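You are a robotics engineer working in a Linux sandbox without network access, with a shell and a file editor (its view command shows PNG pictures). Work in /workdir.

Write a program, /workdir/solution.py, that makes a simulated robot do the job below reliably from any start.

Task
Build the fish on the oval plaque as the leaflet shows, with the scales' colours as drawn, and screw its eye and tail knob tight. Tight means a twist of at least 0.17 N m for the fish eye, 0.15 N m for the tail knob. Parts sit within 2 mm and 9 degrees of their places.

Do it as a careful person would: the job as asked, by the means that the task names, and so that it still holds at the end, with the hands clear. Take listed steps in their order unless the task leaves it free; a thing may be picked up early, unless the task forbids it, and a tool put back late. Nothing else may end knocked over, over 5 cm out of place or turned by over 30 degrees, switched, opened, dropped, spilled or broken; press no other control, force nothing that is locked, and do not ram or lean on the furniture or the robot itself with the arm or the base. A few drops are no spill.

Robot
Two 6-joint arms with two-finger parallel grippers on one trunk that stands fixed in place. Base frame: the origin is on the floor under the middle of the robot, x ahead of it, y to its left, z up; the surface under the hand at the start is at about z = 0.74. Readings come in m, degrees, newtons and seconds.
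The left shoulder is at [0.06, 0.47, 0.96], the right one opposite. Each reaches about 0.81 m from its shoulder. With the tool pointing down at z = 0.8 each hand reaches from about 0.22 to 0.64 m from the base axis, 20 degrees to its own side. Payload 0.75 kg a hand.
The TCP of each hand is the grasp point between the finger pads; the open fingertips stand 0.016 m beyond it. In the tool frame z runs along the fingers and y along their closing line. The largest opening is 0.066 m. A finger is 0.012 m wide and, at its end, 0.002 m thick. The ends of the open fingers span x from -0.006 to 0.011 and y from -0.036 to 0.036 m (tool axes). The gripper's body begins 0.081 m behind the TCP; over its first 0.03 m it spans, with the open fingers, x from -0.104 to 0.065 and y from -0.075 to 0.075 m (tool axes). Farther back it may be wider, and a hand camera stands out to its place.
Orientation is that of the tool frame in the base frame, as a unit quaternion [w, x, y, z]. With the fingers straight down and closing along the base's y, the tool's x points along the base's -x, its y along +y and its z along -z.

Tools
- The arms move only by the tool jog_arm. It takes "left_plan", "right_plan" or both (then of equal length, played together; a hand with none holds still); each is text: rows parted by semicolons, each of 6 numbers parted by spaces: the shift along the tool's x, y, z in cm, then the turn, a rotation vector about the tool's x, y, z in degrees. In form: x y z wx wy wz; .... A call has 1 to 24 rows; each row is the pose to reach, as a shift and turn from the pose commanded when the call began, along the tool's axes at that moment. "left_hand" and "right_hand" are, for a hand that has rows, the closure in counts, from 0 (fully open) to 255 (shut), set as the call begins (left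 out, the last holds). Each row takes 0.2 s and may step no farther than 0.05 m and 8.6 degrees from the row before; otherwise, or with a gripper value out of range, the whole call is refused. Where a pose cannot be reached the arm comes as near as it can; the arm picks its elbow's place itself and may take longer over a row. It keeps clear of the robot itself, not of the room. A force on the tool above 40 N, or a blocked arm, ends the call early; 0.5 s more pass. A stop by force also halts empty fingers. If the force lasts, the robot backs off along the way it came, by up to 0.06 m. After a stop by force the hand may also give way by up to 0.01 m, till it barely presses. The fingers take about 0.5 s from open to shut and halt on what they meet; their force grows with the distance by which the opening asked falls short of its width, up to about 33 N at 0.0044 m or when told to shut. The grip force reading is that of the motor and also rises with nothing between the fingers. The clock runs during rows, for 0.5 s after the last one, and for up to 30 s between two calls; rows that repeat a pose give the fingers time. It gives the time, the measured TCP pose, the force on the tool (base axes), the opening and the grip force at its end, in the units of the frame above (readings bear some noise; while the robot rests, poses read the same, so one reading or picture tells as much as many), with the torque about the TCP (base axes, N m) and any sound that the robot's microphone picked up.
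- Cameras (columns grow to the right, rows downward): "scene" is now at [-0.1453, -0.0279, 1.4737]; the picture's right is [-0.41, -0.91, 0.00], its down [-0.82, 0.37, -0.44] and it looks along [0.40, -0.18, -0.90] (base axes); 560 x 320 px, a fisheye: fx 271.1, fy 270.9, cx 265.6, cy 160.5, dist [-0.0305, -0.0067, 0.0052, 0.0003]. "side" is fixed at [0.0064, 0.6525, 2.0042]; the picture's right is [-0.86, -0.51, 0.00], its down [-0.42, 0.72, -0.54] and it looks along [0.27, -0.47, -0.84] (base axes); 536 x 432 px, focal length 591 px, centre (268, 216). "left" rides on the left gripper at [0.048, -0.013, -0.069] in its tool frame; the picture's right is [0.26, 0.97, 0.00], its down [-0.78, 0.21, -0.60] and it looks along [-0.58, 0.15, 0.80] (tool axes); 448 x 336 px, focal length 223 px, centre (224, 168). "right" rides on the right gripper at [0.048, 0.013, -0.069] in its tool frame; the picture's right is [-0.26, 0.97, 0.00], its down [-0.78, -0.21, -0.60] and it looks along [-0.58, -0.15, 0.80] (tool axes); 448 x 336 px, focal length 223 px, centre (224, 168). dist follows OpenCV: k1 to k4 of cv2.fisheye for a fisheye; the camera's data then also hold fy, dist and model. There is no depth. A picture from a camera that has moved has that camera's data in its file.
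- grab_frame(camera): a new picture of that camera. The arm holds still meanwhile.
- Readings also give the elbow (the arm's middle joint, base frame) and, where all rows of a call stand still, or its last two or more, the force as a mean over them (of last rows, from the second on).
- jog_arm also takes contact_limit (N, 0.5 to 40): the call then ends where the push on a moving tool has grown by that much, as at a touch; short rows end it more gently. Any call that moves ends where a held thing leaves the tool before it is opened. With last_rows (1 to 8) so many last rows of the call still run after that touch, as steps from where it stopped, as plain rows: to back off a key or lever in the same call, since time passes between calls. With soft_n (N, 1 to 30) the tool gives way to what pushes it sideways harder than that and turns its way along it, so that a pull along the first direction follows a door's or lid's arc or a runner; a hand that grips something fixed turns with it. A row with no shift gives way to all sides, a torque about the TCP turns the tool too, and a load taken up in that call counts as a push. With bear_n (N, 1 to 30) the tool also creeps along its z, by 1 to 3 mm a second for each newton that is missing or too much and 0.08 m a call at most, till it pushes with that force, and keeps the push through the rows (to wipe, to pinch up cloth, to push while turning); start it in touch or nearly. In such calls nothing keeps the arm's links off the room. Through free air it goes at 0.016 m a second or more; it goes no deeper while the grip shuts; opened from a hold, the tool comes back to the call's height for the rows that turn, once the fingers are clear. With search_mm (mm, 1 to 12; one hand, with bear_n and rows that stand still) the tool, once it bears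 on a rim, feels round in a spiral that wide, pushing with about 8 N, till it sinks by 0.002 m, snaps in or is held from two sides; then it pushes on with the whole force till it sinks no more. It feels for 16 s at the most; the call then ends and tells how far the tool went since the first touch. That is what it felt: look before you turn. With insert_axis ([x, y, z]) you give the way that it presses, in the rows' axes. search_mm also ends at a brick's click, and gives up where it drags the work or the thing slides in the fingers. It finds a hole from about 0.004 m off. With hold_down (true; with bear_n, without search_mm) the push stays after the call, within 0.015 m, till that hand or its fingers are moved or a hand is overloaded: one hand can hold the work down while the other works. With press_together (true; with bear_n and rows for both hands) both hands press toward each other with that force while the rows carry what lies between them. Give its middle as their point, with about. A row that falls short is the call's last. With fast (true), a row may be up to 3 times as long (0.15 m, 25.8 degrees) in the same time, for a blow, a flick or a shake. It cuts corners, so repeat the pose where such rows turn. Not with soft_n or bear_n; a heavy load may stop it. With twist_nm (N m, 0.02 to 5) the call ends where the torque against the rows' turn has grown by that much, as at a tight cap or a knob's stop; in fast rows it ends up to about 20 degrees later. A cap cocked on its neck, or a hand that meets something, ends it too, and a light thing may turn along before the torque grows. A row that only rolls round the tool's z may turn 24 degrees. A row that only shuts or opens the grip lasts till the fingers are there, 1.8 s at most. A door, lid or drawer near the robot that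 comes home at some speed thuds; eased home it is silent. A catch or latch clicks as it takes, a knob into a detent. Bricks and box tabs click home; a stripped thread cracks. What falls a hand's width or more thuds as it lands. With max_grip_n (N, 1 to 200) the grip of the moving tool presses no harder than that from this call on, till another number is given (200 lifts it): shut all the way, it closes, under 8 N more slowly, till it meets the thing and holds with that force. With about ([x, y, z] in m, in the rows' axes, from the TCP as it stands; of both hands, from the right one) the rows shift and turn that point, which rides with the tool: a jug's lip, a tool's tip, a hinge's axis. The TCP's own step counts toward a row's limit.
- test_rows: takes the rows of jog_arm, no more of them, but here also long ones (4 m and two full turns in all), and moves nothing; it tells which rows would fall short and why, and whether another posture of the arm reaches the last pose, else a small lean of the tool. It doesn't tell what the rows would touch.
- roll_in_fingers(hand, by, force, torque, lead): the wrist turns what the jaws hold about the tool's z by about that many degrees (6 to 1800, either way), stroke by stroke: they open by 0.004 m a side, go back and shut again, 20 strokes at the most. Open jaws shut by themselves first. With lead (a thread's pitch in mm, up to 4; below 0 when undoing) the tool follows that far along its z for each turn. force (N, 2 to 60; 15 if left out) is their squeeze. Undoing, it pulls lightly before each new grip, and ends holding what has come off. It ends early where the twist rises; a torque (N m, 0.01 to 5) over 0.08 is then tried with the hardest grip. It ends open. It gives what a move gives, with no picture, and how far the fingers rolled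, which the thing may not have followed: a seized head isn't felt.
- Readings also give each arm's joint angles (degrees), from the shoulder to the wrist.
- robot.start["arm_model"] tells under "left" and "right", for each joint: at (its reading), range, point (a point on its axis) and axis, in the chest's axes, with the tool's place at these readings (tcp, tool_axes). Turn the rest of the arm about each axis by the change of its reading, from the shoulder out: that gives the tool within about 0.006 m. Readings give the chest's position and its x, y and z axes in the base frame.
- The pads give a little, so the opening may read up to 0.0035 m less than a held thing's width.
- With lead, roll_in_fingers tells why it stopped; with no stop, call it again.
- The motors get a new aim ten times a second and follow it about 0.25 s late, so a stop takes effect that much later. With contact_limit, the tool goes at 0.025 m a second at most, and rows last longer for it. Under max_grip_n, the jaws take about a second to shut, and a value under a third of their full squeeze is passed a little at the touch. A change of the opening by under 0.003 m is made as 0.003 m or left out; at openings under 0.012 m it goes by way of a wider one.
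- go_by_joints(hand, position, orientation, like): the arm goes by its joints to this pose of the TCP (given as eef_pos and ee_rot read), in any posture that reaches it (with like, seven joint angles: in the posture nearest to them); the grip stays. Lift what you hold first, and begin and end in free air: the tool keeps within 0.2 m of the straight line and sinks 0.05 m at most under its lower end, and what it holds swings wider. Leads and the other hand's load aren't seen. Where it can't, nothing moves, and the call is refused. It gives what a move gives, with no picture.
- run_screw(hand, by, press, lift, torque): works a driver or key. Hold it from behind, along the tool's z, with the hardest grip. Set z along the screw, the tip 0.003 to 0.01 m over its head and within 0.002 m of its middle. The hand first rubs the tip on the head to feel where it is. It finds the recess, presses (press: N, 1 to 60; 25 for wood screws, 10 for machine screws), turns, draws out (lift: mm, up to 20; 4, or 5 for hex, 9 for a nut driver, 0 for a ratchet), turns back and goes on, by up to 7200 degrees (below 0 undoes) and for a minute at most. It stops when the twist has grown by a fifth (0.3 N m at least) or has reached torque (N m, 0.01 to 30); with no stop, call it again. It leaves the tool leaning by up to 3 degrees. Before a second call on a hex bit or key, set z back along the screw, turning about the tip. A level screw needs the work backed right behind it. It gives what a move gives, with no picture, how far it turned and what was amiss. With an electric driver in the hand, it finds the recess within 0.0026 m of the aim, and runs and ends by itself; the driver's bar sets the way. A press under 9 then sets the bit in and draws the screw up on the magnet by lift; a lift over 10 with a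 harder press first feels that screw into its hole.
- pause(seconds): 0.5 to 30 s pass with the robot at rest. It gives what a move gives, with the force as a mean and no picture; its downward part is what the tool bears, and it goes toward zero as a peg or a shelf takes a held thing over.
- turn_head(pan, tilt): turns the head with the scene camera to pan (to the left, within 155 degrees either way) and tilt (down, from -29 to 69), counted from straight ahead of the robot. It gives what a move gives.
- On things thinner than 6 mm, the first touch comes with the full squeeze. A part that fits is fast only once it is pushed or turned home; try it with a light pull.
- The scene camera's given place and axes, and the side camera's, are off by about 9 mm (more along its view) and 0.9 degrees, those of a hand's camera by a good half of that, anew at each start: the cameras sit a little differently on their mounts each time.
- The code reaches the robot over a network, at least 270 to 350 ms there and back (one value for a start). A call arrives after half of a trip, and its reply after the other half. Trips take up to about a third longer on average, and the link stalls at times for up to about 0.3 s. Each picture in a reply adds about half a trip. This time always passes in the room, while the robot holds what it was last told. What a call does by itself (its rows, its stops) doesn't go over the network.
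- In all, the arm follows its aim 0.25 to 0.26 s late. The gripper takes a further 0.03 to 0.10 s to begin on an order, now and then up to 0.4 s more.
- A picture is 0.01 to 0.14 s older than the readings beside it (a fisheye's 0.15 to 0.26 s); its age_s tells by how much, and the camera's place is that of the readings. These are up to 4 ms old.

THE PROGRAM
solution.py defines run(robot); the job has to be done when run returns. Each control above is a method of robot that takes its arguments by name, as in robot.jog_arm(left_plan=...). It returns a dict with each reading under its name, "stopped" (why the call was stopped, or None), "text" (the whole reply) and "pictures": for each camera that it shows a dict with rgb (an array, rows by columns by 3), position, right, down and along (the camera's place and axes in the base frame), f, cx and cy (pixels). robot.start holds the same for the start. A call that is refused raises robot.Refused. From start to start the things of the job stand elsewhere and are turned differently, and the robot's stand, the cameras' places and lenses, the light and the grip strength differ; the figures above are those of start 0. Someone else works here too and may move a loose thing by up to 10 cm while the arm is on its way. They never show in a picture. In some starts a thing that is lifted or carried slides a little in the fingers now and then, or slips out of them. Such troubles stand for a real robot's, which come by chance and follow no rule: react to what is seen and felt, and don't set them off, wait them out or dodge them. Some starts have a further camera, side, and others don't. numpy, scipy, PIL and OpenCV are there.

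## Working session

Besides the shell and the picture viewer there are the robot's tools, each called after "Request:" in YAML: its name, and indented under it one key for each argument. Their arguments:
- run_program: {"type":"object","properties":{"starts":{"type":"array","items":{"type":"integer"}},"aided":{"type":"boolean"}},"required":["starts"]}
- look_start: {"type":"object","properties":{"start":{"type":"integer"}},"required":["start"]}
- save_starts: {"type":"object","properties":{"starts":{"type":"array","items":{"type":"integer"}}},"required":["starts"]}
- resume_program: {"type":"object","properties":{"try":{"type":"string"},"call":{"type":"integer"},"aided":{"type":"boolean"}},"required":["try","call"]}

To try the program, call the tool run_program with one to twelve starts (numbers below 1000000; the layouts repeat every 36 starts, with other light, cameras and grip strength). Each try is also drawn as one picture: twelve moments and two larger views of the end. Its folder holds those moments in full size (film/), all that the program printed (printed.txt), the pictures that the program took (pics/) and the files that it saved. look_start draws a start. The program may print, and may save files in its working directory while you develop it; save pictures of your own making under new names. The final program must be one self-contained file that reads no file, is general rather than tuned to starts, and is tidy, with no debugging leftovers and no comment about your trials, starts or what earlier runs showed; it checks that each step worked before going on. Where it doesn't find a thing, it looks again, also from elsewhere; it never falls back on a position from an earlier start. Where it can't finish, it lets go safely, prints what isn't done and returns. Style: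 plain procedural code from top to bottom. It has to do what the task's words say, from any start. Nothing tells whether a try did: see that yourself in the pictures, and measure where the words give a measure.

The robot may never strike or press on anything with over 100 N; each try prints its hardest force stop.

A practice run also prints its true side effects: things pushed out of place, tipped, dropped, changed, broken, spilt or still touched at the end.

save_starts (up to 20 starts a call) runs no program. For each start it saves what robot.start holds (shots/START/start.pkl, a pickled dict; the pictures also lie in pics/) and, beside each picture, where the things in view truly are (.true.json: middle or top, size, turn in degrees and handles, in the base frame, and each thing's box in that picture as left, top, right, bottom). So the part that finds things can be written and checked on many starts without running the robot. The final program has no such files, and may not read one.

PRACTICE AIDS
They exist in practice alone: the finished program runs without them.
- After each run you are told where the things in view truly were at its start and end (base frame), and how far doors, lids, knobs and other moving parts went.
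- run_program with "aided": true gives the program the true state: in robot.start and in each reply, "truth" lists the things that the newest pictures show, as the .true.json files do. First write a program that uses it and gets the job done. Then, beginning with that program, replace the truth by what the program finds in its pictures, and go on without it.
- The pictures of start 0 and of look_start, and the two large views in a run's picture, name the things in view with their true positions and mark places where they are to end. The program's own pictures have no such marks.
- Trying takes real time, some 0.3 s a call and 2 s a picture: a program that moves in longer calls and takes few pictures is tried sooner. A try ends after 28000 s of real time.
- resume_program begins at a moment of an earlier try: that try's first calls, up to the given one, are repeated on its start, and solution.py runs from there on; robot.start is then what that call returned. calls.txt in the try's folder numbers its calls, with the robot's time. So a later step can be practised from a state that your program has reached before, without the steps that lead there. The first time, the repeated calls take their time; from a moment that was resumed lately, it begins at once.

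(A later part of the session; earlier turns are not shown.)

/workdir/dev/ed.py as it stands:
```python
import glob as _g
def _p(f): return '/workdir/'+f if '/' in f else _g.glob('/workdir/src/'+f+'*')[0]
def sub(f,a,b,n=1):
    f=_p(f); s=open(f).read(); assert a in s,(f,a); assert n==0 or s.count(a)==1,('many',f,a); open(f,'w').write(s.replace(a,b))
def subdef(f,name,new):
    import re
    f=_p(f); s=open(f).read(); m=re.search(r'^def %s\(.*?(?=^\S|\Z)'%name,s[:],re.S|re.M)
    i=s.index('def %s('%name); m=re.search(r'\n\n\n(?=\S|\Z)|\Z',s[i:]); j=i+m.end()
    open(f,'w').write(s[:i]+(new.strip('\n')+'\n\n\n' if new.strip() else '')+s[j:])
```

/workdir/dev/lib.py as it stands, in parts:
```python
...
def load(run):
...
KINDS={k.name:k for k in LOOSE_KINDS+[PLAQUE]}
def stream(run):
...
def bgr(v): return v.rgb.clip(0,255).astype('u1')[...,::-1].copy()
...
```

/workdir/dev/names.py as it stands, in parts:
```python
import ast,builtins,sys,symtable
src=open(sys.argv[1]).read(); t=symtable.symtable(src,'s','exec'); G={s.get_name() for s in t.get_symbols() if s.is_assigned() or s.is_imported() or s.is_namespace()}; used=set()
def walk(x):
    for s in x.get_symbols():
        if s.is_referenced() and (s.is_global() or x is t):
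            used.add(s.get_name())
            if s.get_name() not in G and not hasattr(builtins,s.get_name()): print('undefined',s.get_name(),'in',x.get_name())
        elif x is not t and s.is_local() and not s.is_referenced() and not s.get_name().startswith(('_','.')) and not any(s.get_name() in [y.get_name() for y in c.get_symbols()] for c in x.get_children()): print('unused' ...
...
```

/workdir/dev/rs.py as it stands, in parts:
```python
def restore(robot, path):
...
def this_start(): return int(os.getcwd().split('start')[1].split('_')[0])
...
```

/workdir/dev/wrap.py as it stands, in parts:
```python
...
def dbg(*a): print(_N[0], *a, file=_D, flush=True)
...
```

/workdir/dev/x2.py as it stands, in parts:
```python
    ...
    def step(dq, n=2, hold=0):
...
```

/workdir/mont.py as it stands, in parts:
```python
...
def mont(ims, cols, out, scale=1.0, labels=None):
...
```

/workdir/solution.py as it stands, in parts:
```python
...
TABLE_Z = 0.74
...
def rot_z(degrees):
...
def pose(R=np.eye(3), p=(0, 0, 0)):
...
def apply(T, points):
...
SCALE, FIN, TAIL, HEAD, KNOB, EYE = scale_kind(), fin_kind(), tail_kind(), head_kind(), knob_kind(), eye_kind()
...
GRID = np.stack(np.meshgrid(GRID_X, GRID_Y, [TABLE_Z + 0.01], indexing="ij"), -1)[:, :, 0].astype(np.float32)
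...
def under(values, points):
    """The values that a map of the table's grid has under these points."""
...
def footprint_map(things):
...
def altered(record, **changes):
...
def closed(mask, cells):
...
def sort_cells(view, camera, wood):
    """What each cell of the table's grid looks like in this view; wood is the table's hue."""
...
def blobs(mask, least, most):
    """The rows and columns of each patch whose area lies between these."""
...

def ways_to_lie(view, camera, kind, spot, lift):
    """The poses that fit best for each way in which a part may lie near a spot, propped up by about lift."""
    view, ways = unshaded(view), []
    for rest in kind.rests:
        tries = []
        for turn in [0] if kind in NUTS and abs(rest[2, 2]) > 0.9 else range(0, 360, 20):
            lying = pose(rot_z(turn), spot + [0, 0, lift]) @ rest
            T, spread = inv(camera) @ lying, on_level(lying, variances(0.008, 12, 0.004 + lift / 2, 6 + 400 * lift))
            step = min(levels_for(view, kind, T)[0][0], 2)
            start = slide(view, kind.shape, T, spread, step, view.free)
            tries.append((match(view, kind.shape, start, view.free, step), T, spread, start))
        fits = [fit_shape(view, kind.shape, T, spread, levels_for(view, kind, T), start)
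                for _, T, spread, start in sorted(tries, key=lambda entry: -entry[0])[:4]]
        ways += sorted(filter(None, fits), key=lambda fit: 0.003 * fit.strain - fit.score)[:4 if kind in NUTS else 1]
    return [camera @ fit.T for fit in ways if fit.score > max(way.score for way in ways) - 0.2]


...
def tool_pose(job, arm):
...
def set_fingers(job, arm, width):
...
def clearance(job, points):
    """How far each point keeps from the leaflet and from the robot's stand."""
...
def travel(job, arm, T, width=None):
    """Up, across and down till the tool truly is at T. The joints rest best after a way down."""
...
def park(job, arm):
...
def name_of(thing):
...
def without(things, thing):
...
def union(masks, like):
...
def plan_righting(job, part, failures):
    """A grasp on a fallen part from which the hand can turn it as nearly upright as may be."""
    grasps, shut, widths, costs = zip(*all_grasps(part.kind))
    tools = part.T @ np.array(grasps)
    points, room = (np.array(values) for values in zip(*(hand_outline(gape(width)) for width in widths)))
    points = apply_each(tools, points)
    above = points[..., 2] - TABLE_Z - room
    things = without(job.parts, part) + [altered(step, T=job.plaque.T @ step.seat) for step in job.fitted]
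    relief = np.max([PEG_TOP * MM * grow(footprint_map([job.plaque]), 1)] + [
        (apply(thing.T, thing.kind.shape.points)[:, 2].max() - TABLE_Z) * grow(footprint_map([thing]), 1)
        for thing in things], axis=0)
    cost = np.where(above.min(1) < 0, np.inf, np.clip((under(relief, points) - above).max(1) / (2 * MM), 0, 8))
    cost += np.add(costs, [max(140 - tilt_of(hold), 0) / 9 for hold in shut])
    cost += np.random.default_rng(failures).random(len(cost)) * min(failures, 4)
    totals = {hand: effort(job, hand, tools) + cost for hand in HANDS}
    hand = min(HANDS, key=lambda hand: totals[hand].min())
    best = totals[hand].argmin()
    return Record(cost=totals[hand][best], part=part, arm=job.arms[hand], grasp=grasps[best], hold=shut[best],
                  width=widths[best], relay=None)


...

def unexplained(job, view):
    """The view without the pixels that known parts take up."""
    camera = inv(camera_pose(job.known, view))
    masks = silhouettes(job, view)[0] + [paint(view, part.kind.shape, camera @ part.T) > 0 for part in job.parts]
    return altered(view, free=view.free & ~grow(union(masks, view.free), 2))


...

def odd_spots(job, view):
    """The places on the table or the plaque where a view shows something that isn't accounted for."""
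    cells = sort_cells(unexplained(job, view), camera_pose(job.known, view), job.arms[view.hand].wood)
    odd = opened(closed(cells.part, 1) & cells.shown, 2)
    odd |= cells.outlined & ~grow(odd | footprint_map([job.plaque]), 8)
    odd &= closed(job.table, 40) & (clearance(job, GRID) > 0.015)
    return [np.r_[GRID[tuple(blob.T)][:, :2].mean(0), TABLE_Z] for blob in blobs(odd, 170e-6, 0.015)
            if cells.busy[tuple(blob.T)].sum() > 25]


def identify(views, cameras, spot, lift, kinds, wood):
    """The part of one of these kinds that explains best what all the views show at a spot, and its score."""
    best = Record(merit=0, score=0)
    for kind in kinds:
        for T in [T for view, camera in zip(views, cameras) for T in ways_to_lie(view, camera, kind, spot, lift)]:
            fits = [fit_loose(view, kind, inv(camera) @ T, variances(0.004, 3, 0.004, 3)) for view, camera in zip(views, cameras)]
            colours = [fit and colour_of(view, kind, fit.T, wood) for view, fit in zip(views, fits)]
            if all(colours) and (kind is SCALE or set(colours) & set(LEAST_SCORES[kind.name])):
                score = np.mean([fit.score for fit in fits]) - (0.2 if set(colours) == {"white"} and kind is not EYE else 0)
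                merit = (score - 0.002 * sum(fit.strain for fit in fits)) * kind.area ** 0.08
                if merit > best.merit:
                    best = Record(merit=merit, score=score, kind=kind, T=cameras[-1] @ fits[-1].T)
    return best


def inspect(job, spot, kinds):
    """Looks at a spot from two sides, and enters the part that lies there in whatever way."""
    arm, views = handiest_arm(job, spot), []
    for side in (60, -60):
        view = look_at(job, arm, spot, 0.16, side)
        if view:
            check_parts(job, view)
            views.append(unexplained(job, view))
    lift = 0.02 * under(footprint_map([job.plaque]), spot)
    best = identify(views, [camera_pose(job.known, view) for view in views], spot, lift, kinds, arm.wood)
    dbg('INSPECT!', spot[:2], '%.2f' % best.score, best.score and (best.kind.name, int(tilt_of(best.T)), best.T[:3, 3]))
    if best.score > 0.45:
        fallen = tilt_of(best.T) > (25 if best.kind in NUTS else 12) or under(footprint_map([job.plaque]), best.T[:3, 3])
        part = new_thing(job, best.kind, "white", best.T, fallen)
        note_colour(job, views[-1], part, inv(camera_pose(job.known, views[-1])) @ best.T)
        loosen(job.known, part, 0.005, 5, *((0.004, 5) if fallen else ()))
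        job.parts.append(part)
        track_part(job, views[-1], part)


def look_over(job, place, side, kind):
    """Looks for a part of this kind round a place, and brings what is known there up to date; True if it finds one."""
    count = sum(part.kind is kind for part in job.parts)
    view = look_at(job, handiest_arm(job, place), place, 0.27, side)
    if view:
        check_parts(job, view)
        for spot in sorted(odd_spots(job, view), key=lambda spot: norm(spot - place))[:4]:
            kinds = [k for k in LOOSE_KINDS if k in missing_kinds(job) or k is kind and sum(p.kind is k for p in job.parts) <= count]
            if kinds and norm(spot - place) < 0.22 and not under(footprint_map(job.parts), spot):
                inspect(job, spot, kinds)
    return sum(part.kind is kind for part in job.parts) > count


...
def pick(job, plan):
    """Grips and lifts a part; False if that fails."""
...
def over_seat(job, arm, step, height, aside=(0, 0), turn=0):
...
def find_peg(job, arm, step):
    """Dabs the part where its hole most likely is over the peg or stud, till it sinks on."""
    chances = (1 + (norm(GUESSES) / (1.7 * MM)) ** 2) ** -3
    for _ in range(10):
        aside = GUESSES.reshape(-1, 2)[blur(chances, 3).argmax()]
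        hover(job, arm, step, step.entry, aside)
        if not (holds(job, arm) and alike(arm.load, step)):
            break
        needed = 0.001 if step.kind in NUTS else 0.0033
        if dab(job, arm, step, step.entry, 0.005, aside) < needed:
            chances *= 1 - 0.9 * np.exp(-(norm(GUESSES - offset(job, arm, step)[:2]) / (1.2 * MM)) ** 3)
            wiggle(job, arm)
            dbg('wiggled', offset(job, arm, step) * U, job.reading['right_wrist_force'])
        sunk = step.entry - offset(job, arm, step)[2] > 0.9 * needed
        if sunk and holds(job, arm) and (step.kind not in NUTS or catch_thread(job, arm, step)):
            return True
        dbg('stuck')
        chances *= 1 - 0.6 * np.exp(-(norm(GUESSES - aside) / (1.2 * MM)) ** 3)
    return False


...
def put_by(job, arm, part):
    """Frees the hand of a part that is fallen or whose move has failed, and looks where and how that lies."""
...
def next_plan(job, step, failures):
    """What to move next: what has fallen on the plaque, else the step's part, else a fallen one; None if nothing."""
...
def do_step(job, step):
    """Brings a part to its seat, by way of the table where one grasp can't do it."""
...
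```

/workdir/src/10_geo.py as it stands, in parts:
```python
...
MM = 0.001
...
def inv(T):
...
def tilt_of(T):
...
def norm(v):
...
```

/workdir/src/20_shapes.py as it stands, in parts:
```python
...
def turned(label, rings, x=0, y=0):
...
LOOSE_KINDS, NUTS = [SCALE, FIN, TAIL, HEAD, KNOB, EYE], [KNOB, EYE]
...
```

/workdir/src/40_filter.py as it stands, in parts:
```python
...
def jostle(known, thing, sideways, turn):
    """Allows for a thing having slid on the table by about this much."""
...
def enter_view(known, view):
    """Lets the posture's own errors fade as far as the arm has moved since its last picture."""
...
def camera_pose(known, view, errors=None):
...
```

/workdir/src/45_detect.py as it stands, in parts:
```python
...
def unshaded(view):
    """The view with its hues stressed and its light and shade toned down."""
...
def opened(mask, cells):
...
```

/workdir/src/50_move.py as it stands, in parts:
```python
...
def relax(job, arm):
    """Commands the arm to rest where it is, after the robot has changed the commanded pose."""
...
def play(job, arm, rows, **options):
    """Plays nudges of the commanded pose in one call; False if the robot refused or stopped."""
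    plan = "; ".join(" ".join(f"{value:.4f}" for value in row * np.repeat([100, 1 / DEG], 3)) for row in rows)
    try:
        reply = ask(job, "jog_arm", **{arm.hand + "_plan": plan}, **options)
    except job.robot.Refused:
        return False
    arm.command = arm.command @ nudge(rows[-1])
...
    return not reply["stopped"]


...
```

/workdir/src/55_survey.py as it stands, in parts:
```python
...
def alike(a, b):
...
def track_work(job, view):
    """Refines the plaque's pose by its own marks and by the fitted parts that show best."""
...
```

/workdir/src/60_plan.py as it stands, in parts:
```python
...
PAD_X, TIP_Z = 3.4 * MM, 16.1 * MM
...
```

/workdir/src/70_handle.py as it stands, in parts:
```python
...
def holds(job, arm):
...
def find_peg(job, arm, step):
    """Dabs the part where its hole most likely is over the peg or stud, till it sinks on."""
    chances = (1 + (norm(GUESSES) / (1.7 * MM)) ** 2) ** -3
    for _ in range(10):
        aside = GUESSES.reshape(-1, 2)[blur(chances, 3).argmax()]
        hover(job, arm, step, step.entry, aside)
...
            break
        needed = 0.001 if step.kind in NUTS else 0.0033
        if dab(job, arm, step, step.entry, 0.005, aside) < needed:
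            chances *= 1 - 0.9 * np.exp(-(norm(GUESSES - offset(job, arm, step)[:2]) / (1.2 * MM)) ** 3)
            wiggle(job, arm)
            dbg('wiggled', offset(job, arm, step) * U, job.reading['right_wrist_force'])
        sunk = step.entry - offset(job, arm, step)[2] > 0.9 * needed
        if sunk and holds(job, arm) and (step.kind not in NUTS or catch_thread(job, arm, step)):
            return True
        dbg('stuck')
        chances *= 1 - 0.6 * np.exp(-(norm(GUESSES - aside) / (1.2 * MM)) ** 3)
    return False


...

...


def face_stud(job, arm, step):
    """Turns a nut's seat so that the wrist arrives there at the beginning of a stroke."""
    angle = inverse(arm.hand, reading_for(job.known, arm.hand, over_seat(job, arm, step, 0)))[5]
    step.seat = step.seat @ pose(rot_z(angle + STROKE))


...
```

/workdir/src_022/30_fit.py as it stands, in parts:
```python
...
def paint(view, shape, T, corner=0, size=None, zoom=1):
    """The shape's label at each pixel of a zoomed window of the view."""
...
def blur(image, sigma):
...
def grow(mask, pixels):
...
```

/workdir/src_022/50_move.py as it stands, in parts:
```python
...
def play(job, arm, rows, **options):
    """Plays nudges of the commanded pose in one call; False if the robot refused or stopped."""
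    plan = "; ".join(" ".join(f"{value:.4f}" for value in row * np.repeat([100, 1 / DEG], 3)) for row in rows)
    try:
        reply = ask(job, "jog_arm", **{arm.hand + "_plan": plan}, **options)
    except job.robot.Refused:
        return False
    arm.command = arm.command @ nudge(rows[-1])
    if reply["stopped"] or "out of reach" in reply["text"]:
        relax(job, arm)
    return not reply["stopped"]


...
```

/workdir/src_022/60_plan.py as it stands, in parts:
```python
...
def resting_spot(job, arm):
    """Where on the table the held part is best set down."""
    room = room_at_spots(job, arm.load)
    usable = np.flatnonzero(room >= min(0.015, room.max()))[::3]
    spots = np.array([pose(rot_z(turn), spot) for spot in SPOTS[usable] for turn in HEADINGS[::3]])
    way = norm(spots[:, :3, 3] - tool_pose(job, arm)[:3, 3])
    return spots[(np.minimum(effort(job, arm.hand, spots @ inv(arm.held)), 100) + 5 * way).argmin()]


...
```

```bash
cd /workdir && cat > /tmp/e.py <<'E'
exec(open('/workdir/dev/ed.py').read())
sub('50','''    if reply["stopped"] or "out of reach" in reply["text"]:
        relax(job, arm)
''','''    for halted in job.arms.values() if reply["stopped"] else [arm] if "out of reach" in reply["text"] else []:
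        relax(job, halted)
''')
sub('70','''        if not (holds(job, arm) and alike(arm.load, step)):
            break
''','''        if not (holds(job, arm) and alike(arm.load, step) and (step.kind not in NUTS or runs_true(arm))):
            dbg('UNFIT!', arm.held[:3, 3] * 1e3, tilt_of(arm.held))
            break
''')
sub('70','''def face_stud(''','''def runs_true(arm):
    """Whether a nut sits deep enough in the fingers, and nearly enough on the wrist's axis, to be turned."""
    return norm(arm.held[:2, 3]) < 3 * MM and arm.held[2, 3] < TIP_Z + 6 * MM and tilt_of(arm.held) > 173


def face_stud(''')
E
python3 /tmp/e.py; grep -n "out of reach" runs/024_start*/dbg.txt | head -3; grep -a -c "out of reach" runs/024_start*/log.bin; cat dev/x11.py dev/rs.py mk.sh; grep -a '=====' runs/024_start55/dbg.txt | cut -c1-80
```

```text
runs/024_start14/log.bin:0
runs/024_start2/log.bin:0
runs/024_start20/log.bin:0
runs/024_start27/log.bin:0
runs/024_start40/log.bin:26
runs/024_start41/log.bin:14
runs/024_start46/log.bin:0
runs/024_start52/log.bin:0
runs/024_start53/log.bin:0
runs/024_start54/log.bin:2
runs/024_start55/log.bin:2
runs/024_start9/log.bin:0
def run(robot):
    job = new_job(robot); survey(job); rng = np.random.default_rng(int(robot.start['left_eef_pos'][0] * 1e4))
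    for i in rng.permutation([3, 0, 17, 4, 18, 1, 6]):
        step = job.steps[i]
        plans = [plan_move(job, p, step.seat, 0) for p in job.parts if alike(p, step) and not p.fallen]
        plans = [p for p in plans if np.isfinite(p.cost)]
        if not plans: continue
        plan = plans[rng.integers(len(plans))]; arm, part = plan.arm, plan.part
        park(job, job.arms['left' if arm.hand == 'right' else 'right'])
        dbg('TRIAL!', name_of(part))
        if pick(job, plan):
            tools = np.array([pose(tool_axes(h, 85 if part.kind in (SCALE, FIN) else 60, r), s + [0, 0, 0.105]) for s in SPOTS[under(opened(job.table, 30) & ~grow(~closed(job.table, 30), 60) & ~footprint_map([job.plaque]), SPOTS)][::5] for h in HEADINGS for r in [rng.uniform(-40, 40)]])
            cost = effort(job, arm.hand, tools) + 100 * norm(tools[:, :2, 3] - part.T[:2, 3])
            if np.isfinite(cost.min()):
                travel(job, arm, tools[cost.argmin()]); set_fingers(job, arm, OPEN); part.T = tool_pose(job, arm) @ arm.held; arm.load = None
        put_by(job, arm, part)
        for k in range(5):
            dbg('TRUE', [(t['name'], t['centre'], t['tilt']) for t in _TR[0] or [] if t['tilt'] > 3])
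            snapshot(job, 'job_%d.pkl' % _N[0])
            plans = [plan_righting(job, p, k) for p in job.parts if p.fallen and p.kind is part.kind]
            if not plans: break
            plan = min(plans, key=lambda p: p.cost)
            dbg('RIGHT!', plan.arm.hand, '%.1f phi %.0f w %.0f' % (plan.cost, 180 - tilt_of(plan.grasp), plan.width * 1e3))
            if np.isinf(plan.cost): break
            make_room(job, plan.arm, plan.part.T); pick(job, plan); put_by(job, plan.arm, plan.part)
    for arm in job.arms.values(): park(job, arm)
def restore(robot, path):
    import pickle
    S = pickle.load(open('/workdir/runs/' + path, 'rb')); _N[0] = S.pop('n')
    job = Record(robot=robot, reading=robot.start, **S)
    K = {k.name: k for k in LOOSE_KINDS + [PLAQUE]}
    for t in job.parts + job.fitted + job.steps + [job.plaque]: t.kind = K[t.kind.name]
    job.spot_efforts = spot_efforts(job)
    if 'time' not in job.reading: ask(job, 'pause', seconds=0.5)
    return job
def this_start(): return int(os.getcwd().split('start')[1].split('_')[0])
def tell(job, arm, step, tag):
    r = job.reading
    dbg(tag, offset(job, arm, step) * U, 'F', r['right_wrist_force'], 'Tz', r['right_ft_torque'][2], 'w', r['right_width'], 'q6 %.1f lag %.1f' % (arm.q[5], inverse('right', arm.command)[5] - arm.q[5]), 'yaw %.1f' % yaw_of(job.plaque.T), r['time'])
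#!/bin/bash
# usage: mk.sh [experiment]
cd /workdir
(echo "import os; os.environ['OPENBLAS_NUM_THREADS']='1'"; cat src/*.py $1 dev/wrap.py) > solution.py
python3 -m py_compile solution.py
44 ===== fin [ 0.6  -0.69] right 0.9 pitch 0 False t 55.1
67 ===== fin [ 0.54 -0.8 ] right 1.0 pitch 0 False t 120.6
92 ===== tail [ 0.45 -0.67] right 0.0 pitch 0 False t 170.2
117 ===== teal scale [ 0.47 -0.06] right 0.7 pitch 0 False t 213.3
143 ===== red scale [ 0.33 -0.03] right 0.0 pitch 0 False t 258.1
165 ===== red scale [0.41 0.05] right 3.4 pitch 16 False t 293.5
187 ===== white scale [ 0.4  -0.08] right 0.0 pitch 0 False t 330.5
209 ===== teal scale [ 0.26 -0.08] right 2.0 pitch 0 False t 365.5
231 ===== white scale [0.22 0.17] left 6.3 pitch 8 [ 0.31 -0.04] t 404.5
250 ===== white scale [ 0.31 -0.04] right 0.0 pitch 0 False t 442.9
274 ===== teal scale [ 0.58 -0.16] right 2.4 pitch 12 False t 487.2
296 ===== red scale [0.24 0.03] right 3.4 pitch 12 False t 524.5
318 ===== red scale [0.4  0.13] left 5.0 pitch 0 [0.35 0.  ] t 561.5
337 ===== red scale [ 0.35 -0.  ] right 0.0 pitch 0 False t 598.4
361 ===== teal scale [0.5  0.12] left 5.1 pitch 0 [0.35 0.  ] t 642.1
380 ===== teal scale [ 0.35 -0.  ] right 0.0 pitch 0 False t 679.7
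408 ===== red scale [0.31 0.26] left 5.3 pitch 0 [0.35 0.  ] t 725.7
423 ===== red scale [ 0.35 -0.  ] right 0.0 pitch 0 False t 754.5
447 ===== white scale [0.54 0.03] left 7.0 pitch 24 [ 0.41 -0.06] t 796.4
462 ===== white scale [ 0.41 -0.06] right 0.0 pitch 0 False t 822.5
487 ===== red scale [ 0.57 -0.04] right 7.1 pitch 24 False t 868.5
510 ===== head [ 0.3  -0.57] right 0.0 pitch 0 False t 908.9
535 ===== tail knob [ 0.41 -0.78] right 0.0 pitch 0 False t 958.1
613 ===== eye [ 0.31 -0.69] right 0.0 pitch 0 False t 1136.2
```

```bash
cd /workdir && cat > dev/st1.py <<'E'
exec(open('/workdir/dev/lib.py').read())
def jobat(run,n):
    k=max(int(f.split('job_')[1][:-4]) for f in glob.glob('/workdir/runs/%s/job_*.pkl'%run) if int(f.split('job_')[1][:-4])<=n)
    S=pickle.load(open('/workdir/runs/%s/job_%d.pkl'%(run,k),'rb')); S.pop('n'); job=Record(**S)
    for t in job.parts+job.fitted+job.steps+[job.plaque]: t.kind=KINDS[t.kind.name]
    return job
def off_colour(job, view, thr=22):
    plaque, tones = inv(camera_pose(job.known, view)) @ job.plaque.T, blur(unshaded(view).rgb, 0.8)
    covered, usual = np.zeros_like(view.free), ~view.free
    for part in job.fitted[::-1]:
        labels = paint(view, part.kind.shape, plaque @ part.seat)
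        for label in np.unique(labels[view.free & ~covered])[1:]:
            tone = np.median(tones[(labels == label) & view.free & ~covered], axis=0)
            usual |= grow(labels == label, 3) & (norm(tones - tone) < thr)
        covered |= labels > 0
    return opened(covered & ~usual, 2)
if __name__=='__main__':
  ims=[];lab=[]
  for a in sys.argv[1:]:
    run,ns=a.split(':'); L,V=stream(run)
    for n in map(int,ns.split(',')):
        k=min(V,key=lambda i:abs(i-n-.1)); v=V[k]; job=jobat(run,k); enter_view(job.known,v); jostle(job.known,job.plaque,2*MM,.6); track_work(job,v)
        t=time.time(); m=off_colour(job,v); im=bgr(v); im[grow(m,1)&~m]=(0,255,0); ims.append(im); lab.append('%s %d %.1fs'%(run[9:],k,time.time()-t))
  mont(ims,3,'/workdir/v/a.png',1,lab)
E
python3 dev/st1.py 024_start40:584,590,592,595,597,599 024_start27:765 024_start9:632,635
```

```text
(no output)
```

View /workdir/v/a.png

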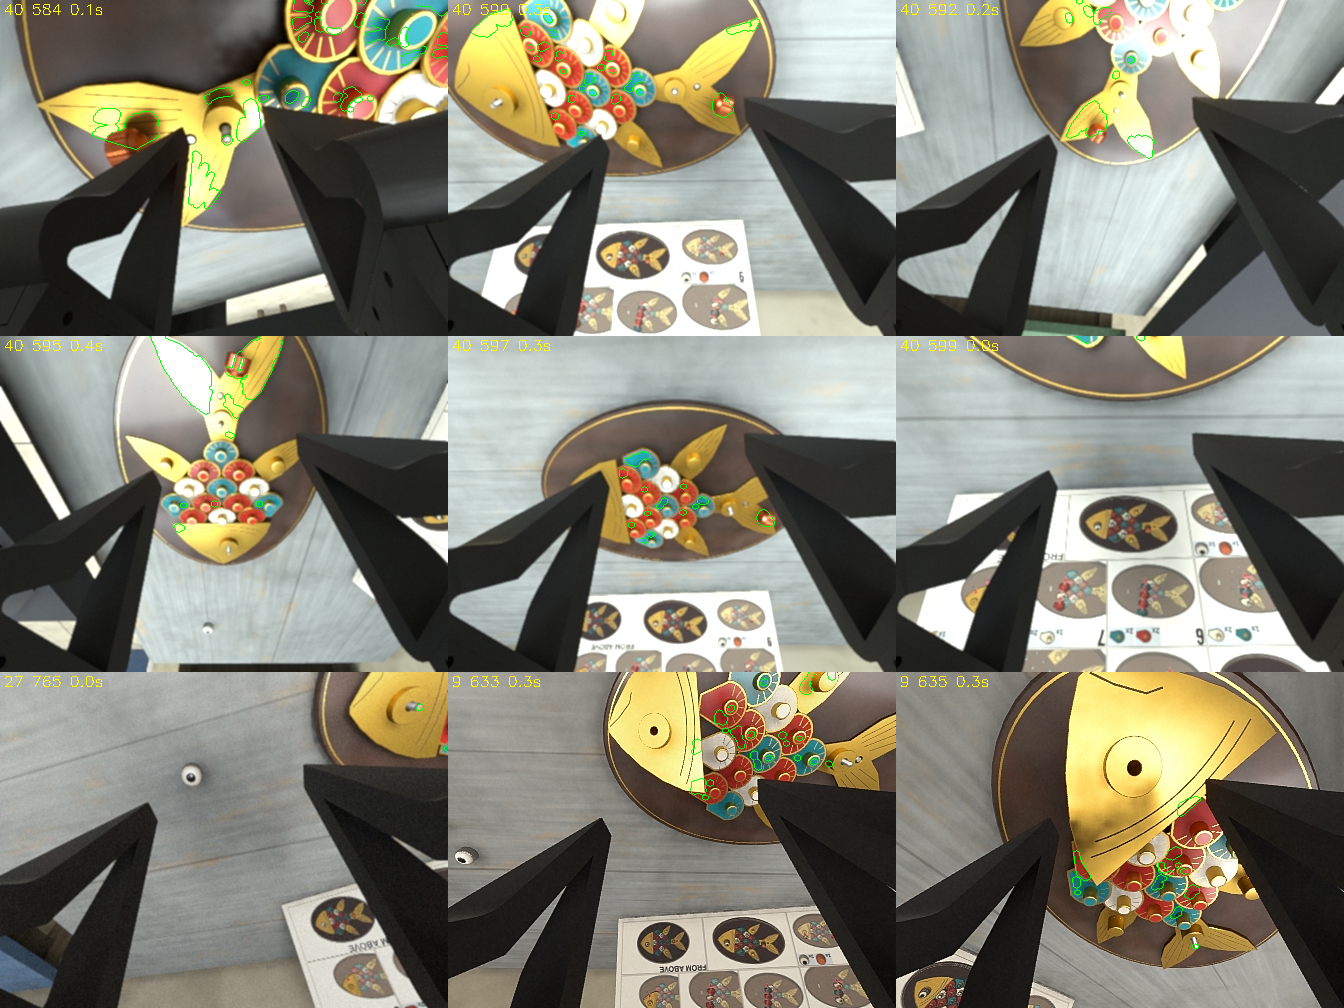

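```bash
cd /workdir && python3 - <<'E'
s=open('dev/st1.py').read()
i=s.index('def off_colour'); j=s.index("if __name__")
s=s[:i]+'''def off_colour(job, view):
    plaque = inv(camera_pose(job.known, view)) @ job.plaque.T
    faces = np.array([paint(view, part.kind.shape, plaque @ part.seat) for part in job.fitted], int)
    labels = ((faces > 0) * (faces + 10 * np.arange(len(faces))[:, None, None] + 200 * (faces > 4))).max(0)
    seen = unshaded(view).rgb
    model = seen.copy()
    for label in np.unique(labels * view.free)[1:]:
        model[(labels == label) & view.free] = np.median(seen[(labels == label) & view.free], axis=0)
    size = view.f * MM / norm(plaque[:3, 3])
    seen, model = (blur(image, 1.5 * size) - blur(image, 4.5 * size) for image in (seen, blur(model, 0.7)))
    both, ours, theirs = (blur(product.sum(2) * view.free, 5 * size) for product in (seen * model, model * model, seen * seen))
    return (both + FLOOR) / np.sqrt((ours + FLOOR) * (theirs + FLOOR))
FLOOR=4
'''+s[j:]
s=s.replace("im[grow(m,1)&~m]=(0,255,0);","im[grow(m<.7,1)&~(m<.7)]=(255,255,0); im[grow(m<.55,1)&~(m<.55)]=(0,255,0);")
open('dev/st1.py','w').write(s)
E
python3 dev/st1.py 024_start40:584,590,592,595,597,601 024_start9:632,635,637
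```

```text
(no output)
```

View /workdir/v/a.png

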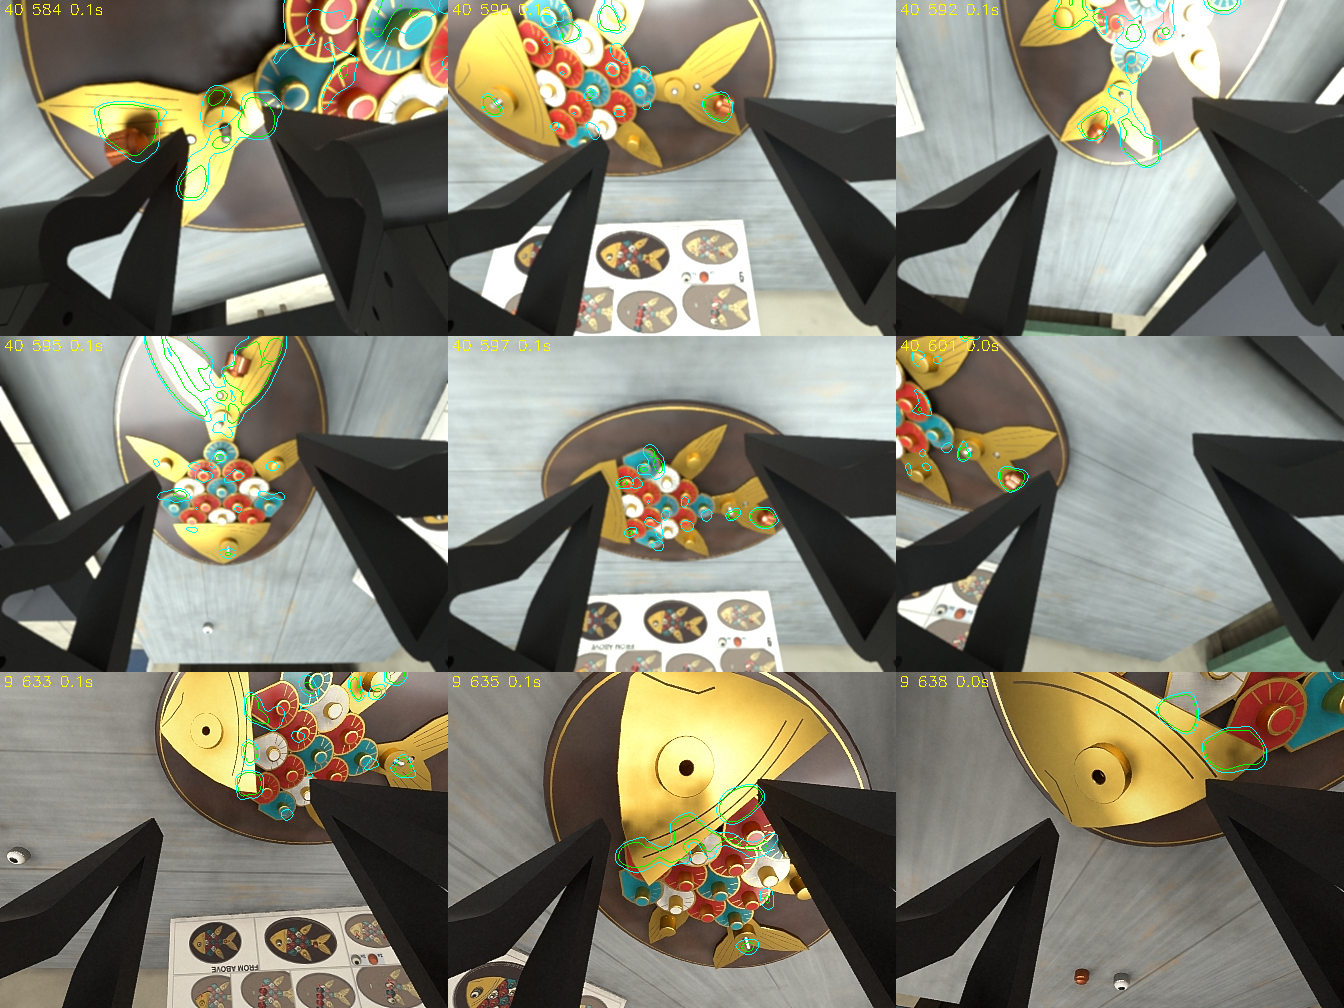

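```bash
cd /workdir && cat > /tmp/e.py <<'E'
exec(open('/workdir/dev/ed.py').read())
subdef('65','unexplained','''
def intact(job, view):
    """The pixels of the fitted parts, except round patches whose detail isn't theirs, as where a part has fallen."""
    plaque, seen = inv(camera_pose(job.known, view)) @ job.plaque.T, unshaded(view).rgb
    labels, model, usable = np.zeros(view.free.shape, int), seen.copy(), view.free & (view.rgb.min(2) < 245)
    for i, part in enumerate(job.fitted):
        faces = paint(view, part.kind.shape, plaque @ part.seat).astype(int)
        labels = np.maximum(labels, (faces > 0) * (faces + 10 * i + 200 * (faces > 4)))
    for label in np.unique(labels * usable)[1:]:
        model[(labels == label) & usable] = np.median(seen[(labels == label) & usable], axis=0)
    mm = view.f * MM / norm(plaque[:3, 3])
    seen, model = (blur(image, 1.5 * mm) - blur(image, 4.5 * mm) for image in (seen, blur(model, 0.7)))
    shared, due, shown = (blur((a * b).sum(2) * usable, 5 * mm) + 4 for a, b in ((seen, model), (model, model), (seen, seen)))
    return (labels > 0) & ~grow(opened(shared < 0.6 * np.sqrt(due * shown), round(6 * mm)), round(14 * mm))


def unexplained(job, view):
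    """The view without the pixels that known parts take up."""
    camera = inv(camera_pose(job.known, view))
    masks = [intact(job, view)] + [paint(view, part.kind.shape, camera @ part.T) > 0 for part in job.parts]
    return altered(view, free=view.free & ~grow(union(masks, view.free), 2))
''')
subdef('65','odd_spots','''
def seated(job):
    return [altered(step, T=job.plaque.T @ step.seat) for step in job.fitted]


def odd_spots(job, view):
    """The places on the table, the plaque or the fish where a view shows something that isn't accounted for."""
    camera = camera_pose(job.known, view)
    cells = sort_cells(unexplained(job, view), camera, job.arms[view.hand].wood)
    odd = opened(closed(cells.part, 1) & cells.shown, 2)
    odd |= cells.outlined & ~grow(odd | footprint_map([job.plaque]), 8)
    odd &= closed(job.table, 40) & (clearance(job, GRID) > 0.015)
    spots = [GRID[tuple(blob.T)].mean(0) for blob in blobs(odd, 170e-6, 0.015) if cells.busy[tuple(blob.T)].sum() > 25]
    lifts = 0.02 * footprint_map([job.plaque]) + 0.008 * footprint_map(seated(job))
    return [spot + (camera[:3, 3] - spot) * under(lifts, spot) / (camera[2, 3] - spot[2]) - [0, 0, 0.01] for spot in spots]
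''')
sub('65','def identify(views, cameras, spot, lift, kinds, wood)','def identify(views, cameras, spot, kinds, wood)')
sub('65','ways_to_lie(view, camera, kind, spot, lift)','ways_to_lie(view, camera, kind, spot)')
sub('65','''    lift = 0.02 * under(footprint_map([job.plaque]), spot)
''','')
sub('65','spot, lift, kinds, arm.wood','spot, kinds, arm.wood')
sub('65','key=lambda spot: norm(spot - place))[:4]','key=lambda spot: norm(spot - place) + 5 * spot[2])[:4]')
sub('45','''def ways_to_lie(view, camera, kind, spot, lift):
    """The poses that fit best for each way in which a part may lie near a spot, propped up by about lift."""
    view, ways = unshaded(view), []''','''def ways_to_lie(view, camera, kind, spot):
    """The poses that fit best for each way in which a part may lie near a spot; above the table it may be propped up."""
    view, ways, lift = unshaded(view), [], spot[2] - TABLE_Z''')
sub('45','pose(rot_z(turn), spot + [0, 0, lift])','pose(rot_z(turn), spot)')
sub('60','''without(job.parts, part) + [altered(step, T=job.plaque.T @ step.seat) for step in job.fitted]''','''without(job.parts, part) + seated(job)''')
E
python3 /tmp/e.py; cat > dev/x12.py <<'E'
def run(robot):
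    import glob
    n = this_start(); call = {55: 487, 46: 0, 52: 0, 2: 0}
    lines = [l for l in open('/workdir/runs/024_start%d/dbg.txt' % n) if '=====' in l]
    k = [i for i, l in enumerate(lines) if 'head' in l][0] - 1
    job = restore(robot, '024_start%d/job_%s.pkl' % (n, lines[k].split()[0])); rng = np.random.default_rng(n)
    while job.steps:
        step = job.steps[0]
        if step.kind is not HEAD:
            plan = next_plan(job, step, 0)
            if plan and plan.arm.hand == 'right' and pick(job, plan):
                arm, part = plan.arm, plan.part
                T = over_seat(job, arm, step, 0.05); T[:2, 3] = apply(job.plaque.T, [rng.uniform(-0.03, 0.05), rng.uniform(-0.02, 0.02), 0])[:2]
                if step.kind in NUTS: T[:3, :3] = tool_pose(job, arm)[:3, :3]
                travel(job, arm, T); set_fingers(job, arm, 0.04); dbg('TRIAL!', name_of(part))
                put_by(job, arm, part)
                dbg('TRUE', [(t['name'], t['centre'], t['tilt'], t['yaw']) for t in _TR[0] or [] if t['tilt'] > 3])
        if not do_step(job, step): print('failed', name_of(step)); break
        job.fitted.append(job.steps.pop(0))
    for arm in job.arms.values(): park(job, arm)
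E
cat dev/rs.py dev/x12.py > /tmp/x.py; ./mk.sh /tmp/x.py; python3 dev/names.py solution.py | grep -v unused; for n in 55 46 52 2 53 20 27; do echo $n $(grep -a '=====' runs/024_start$n/dbg.txt | grep -a -B1 -m1 head | head -1 | cut -c1-70); done; cat runs/024_start55/calls.txt | sed -n '485,489p' | cut -c1-100
```

```text
never used: {'heading', '_cp', 'tell'}
55 487 ===== red scale [ 0.57 -0.04] right 7.1 pitch 24 False t 868.5
46 605 ===== red scale [0.29 0.02] right 0.0 pitch 0 False t 1074.4
52 509 ===== red scale [ 0.41 -0.06] right 0.0 pitch 0 False t 885.0
2 576 ===== red scale [0.35 0.02] right 0.1 pitch 0 False t 1027.5
53 569 ===== red scale [ 0.37 -0. ] right 0.0 pitch 0 False t 1031.5
20 707 ===== red scale [0.29 0.04] right 0.0 pitch 0 False t 1290.2
27 597 ===== red scale [0.29 0.02] right 0.0 pitch 0 False t 1061.4
485 866.8 s jog_arm
486 868.5 s jog_arm
487 868.9 s grab_frame
488 871.2 s jog_arm
489 875.9 s jog_arm
```

Request:
resume_program:
  try: "024_start55"
  call: 487
  aided: true

```text
start 55: the program ran to its end; ended at 2919 s after 797 calls; force stops 0; side effects: none; picture: runs/025_start55/film.png
truly, at the start (base frame, m): oval plaque middle [0.366, -0.332, 0.764], turned -89.0 degrees; fish tail middle [0.452, -0.649, 0.748], turned -102.0 degrees; fish fin middle [0.591, -0.677, 0.749], turned 107.0 degrees; fish fin middle [0.519, -0.8, 0.749], turned 152.0 degrees; teal fish scale middle [0.487, 0.114, 0.75], turned 155.0 degrees; red fish scale middle [0.397, 0.044, 0.75], turned -178.0 degrees; red fish scale middle [0.228, 0.025, 0.751], turned -136.0 degrees; white fish scale middle [0.392, -0.086, 0.751], turned -71.0 degrees; teal fish scale middle [0.461, -0.061, 0.75], turned 108.0 degrees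; white fish scale middle [0.528, 0.027, 0.75], turned 152.0 degrees; teal fish scale middle [0.25, -0.082, 0.75], turned 140.0 degrees; red fish scale middle [0.57, -0.045, 0.75], turned -27.0 degrees; red fish scale middle [0.387, 0.123, 0.75], turned -172.0 degrees; teal fish scale middle [0.577, -0.161, 0.75], turned 26.0 degrees; red fish scale middle [0.327, -0.045, 0.75], turned -101.0 degrees; white fish scale middle [0.222, 0.156, 0.75], turned -44.0 degrees
truly, at the end (base frame, m): oval plaque middle [0.366, -0.332, 0.764], turned -89.0 degrees; fish tail middle [0.364, -0.236, 0.764], turned -89.0 degrees; fish fin middle [0.44, -0.299, 0.765], turned 41.0 degrees; fish fin middle [0.291, -0.301, 0.765], turned 141.0 degrees; teal fish scale middle [0.306, -0.37, 0.766], turned -89.0 degrees; red fish scale middle [0.346, -0.323, 0.766], turned -90.0 degrees; red fish scale middle [0.386, -0.369, 0.766], turned -87.0 degrees; white fish scale middle [0.406, -0.346, 0.766], turned -89.0 degrees; teal fish scale middle [0.365, -0.3, 0.766], turned -89.0 degrees; white fish scale middle [0.366, -0.392, 0.766], turned -89.0 degrees; teal fish scale middle [0.366, -0.346, 0.767], turned -89.0 degrees; red fish scale middle [0.326, -0.393, 0.766], turned -88.0 degrees; red fish scale middle [0.346, -0.369, 0.766], turned -89.0 degrees; teal fish scale middle [0.426, -0.369, 0.766], turned -89.0 degrees; red fish scale middle [0.385, -0.323, 0.766], turned -89.0 degrees; white fish scale middle [0.326, -0.346, 0.766], turned -89.0 degrees
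failed tail knob
real 1879 s, cpu 312 s
```

Request:
resume_program:
  try: "024_start52"
  call: 509
  aided: true

```text
start 52: the program ran to its end; ended at 2477 s after 647 calls; force stops 1, the hardest at 40 N; side effects: none; picture: runs/026_start52/film.png
truly, at the start (base frame, m): oval plaque middle [0.375, -0.298, 0.764], turned -90.0 degrees; fish tail middle [0.404, -0.562, 0.748], turned -2.0 degrees; fish fin middle [0.556, -0.736, 0.749], turned -54.0 degrees; fish fin middle [0.55, -0.584, 0.749], turned -3.0 degrees; teal fish scale middle [0.375, 0.068, 0.75], turned 83.0 degrees; red fish scale middle [0.53, 0.042, 0.75], turned 164.0 degrees; red fish scale middle [0.361, 0.233, 0.75], turned 18.0 degrees; white fish scale middle [0.555, -0.336, 0.75], turned 165.0 degrees; teal fish scale middle [0.453, 0.058, 0.75], turned -116.0 degrees; white fish scale middle [0.376, 0.16, 0.75], turned 59.0 degrees; teal fish scale middle [0.473, 0.156, 0.75], turned 159.0 degrees; red fish scale middle [0.411, -0.008, 0.75], turned 2.0 degrees; red fish scale middle [0.274, 0.117, 0.75], turned 148.0 degrees; teal fish scale middle [0.543, -0.034, 0.75], turned 101.0 degrees; red fish scale middle [0.239, -0.087, 0.75], turned -12.0 degrees; white fish scale middle [0.554, -0.15, 0.75], turned -121.0 degrees
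truly, at the end (base frame, m): oval plaque middle [0.375, -0.298, 0.764], turned -90.0 degrees; fish tail middle [0.375, -0.202, 0.764], turned -89.0 degrees; fish fin middle [0.45, -0.267, 0.765], turned 40.0 degrees; fish fin middle [0.3, -0.267, 0.765], turned 140.0 degrees; teal fish scale middle [0.375, -0.267, 0.766], turned -89.0 degrees; red fish scale middle [0.335, -0.358, 0.766], turned -90.0 degrees; red fish scale middle [0.415, -0.359, 0.766], turned -90.0 degrees; white fish scale middle [0.335, -0.313, 0.766], turned -90.0 degrees; teal fish scale middle [0.435, -0.336, 0.766], turned -90.0 degrees; white fish scale middle [0.375, -0.358, 0.766], turned -89.0 degrees; teal fish scale middle [0.315, -0.335, 0.766], turned -90.0 degrees; red fish scale middle [0.355, -0.29, 0.766], turned -90.0 degrees; red fish scale middle [0.355, -0.335, 0.766], turned -89.0 degrees; teal fish scale middle [0.375, -0.312, 0.766], turned -90.0 degrees; red fish scale middle [0.395, -0.336, 0.767], turned -91.0 degrees; white fish scale middle [0.415, -0.312, 0.766], turned -90.0 degrees
failed tail knob
real 1702 s, cpu 249 s
```

Request:
resume_program:
  try: "024_start53"
  call: 569
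  aided: true

```text
start 53: the program ran to its end; ended at 1733 s after 355 calls; force stops 0; side effects: none; picture: runs/027_start53/film.png
truly, at the start (base frame, m): oval plaque middle [0.418, -0.235, 0.764], turned -90.0 degrees; fish tail middle [0.525, -0.5, 0.748], turned -73.0 degrees; fish fin middle [0.327, -0.641, 0.749], turned 70.0 degrees; fish fin middle [0.46, -0.643, 0.749], turned 141.0 degrees; teal fish scale middle [0.293, 0.258, 0.75], turned -153.0 degrees; red fish scale middle [0.365, 0.123, 0.751], turned -89.0 degrees; red fish scale middle [0.407, 0.213, 0.75], turned -159.0 degrees; white fish scale middle [0.386, 0.312, 0.75], turned 36.0 degrees; teal fish scale middle [0.586, -0.127, 0.75], turned 169.0 degrees; white fish scale middle [0.37, -0.014, 0.75], turned 29.0 degrees; teal fish scale middle [0.462, 0.11, 0.75], turned 93.0 degrees; red fish scale middle [0.609, 0.148, 0.75], turned -66.0 degrees; red fish scale middle [0.579, 0.232, 0.75], turned 114.0 degrees; teal fish scale middle [0.588, -0.046, 0.75], turned -30.0 degrees; red fish scale middle [0.484, 0.217, 0.75], turned 65.0 degrees; white fish scale middle [0.479, 0.037, 0.751], turned -48.0 degrees
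truly, at the end (base frame, m): oval plaque middle [0.412, -0.239, 0.764], turned -90.0 degrees; fish tail middle [0.411, -0.143, 0.764], turned -90.0 degrees; fish fin middle [0.337, -0.208, 0.765], turned 140.0 degrees; fish fin middle [0.486, -0.207, 0.765], turned 40.0 degrees; teal fish scale middle [0.472, -0.276, 0.766], turned -90.0 degrees; red fish scale middle [0.391, -0.23, 0.766], turned -90.0 degrees; red fish scale middle [0.432, -0.276, 0.766], turned -90.0 degrees; white fish scale middle [0.372, -0.253, 0.766], turned -89.0 degrees; teal fish scale middle [0.411, -0.207, 0.766], turned -90.0 degrees; white fish scale middle [0.452, -0.253, 0.766], turned -90.0 degrees; teal fish scale middle [0.412, -0.253, 0.766], turned -90.0 degrees; red fish scale middle [0.372, -0.299, 0.766], turned -90.0 degrees; red fish scale middle [0.452, -0.299, 0.766], turned -91.0 degrees; teal fish scale middle [0.352, -0.276, 0.766], turned -87.0 degrees; red fish scale middle [0.392, -0.276, 0.766], turned -89.0 degrees; white fish scale middle [0.412, -0.299, 0.766], turned -89.0 degrees
real 1175 s, cpu 55 s
```

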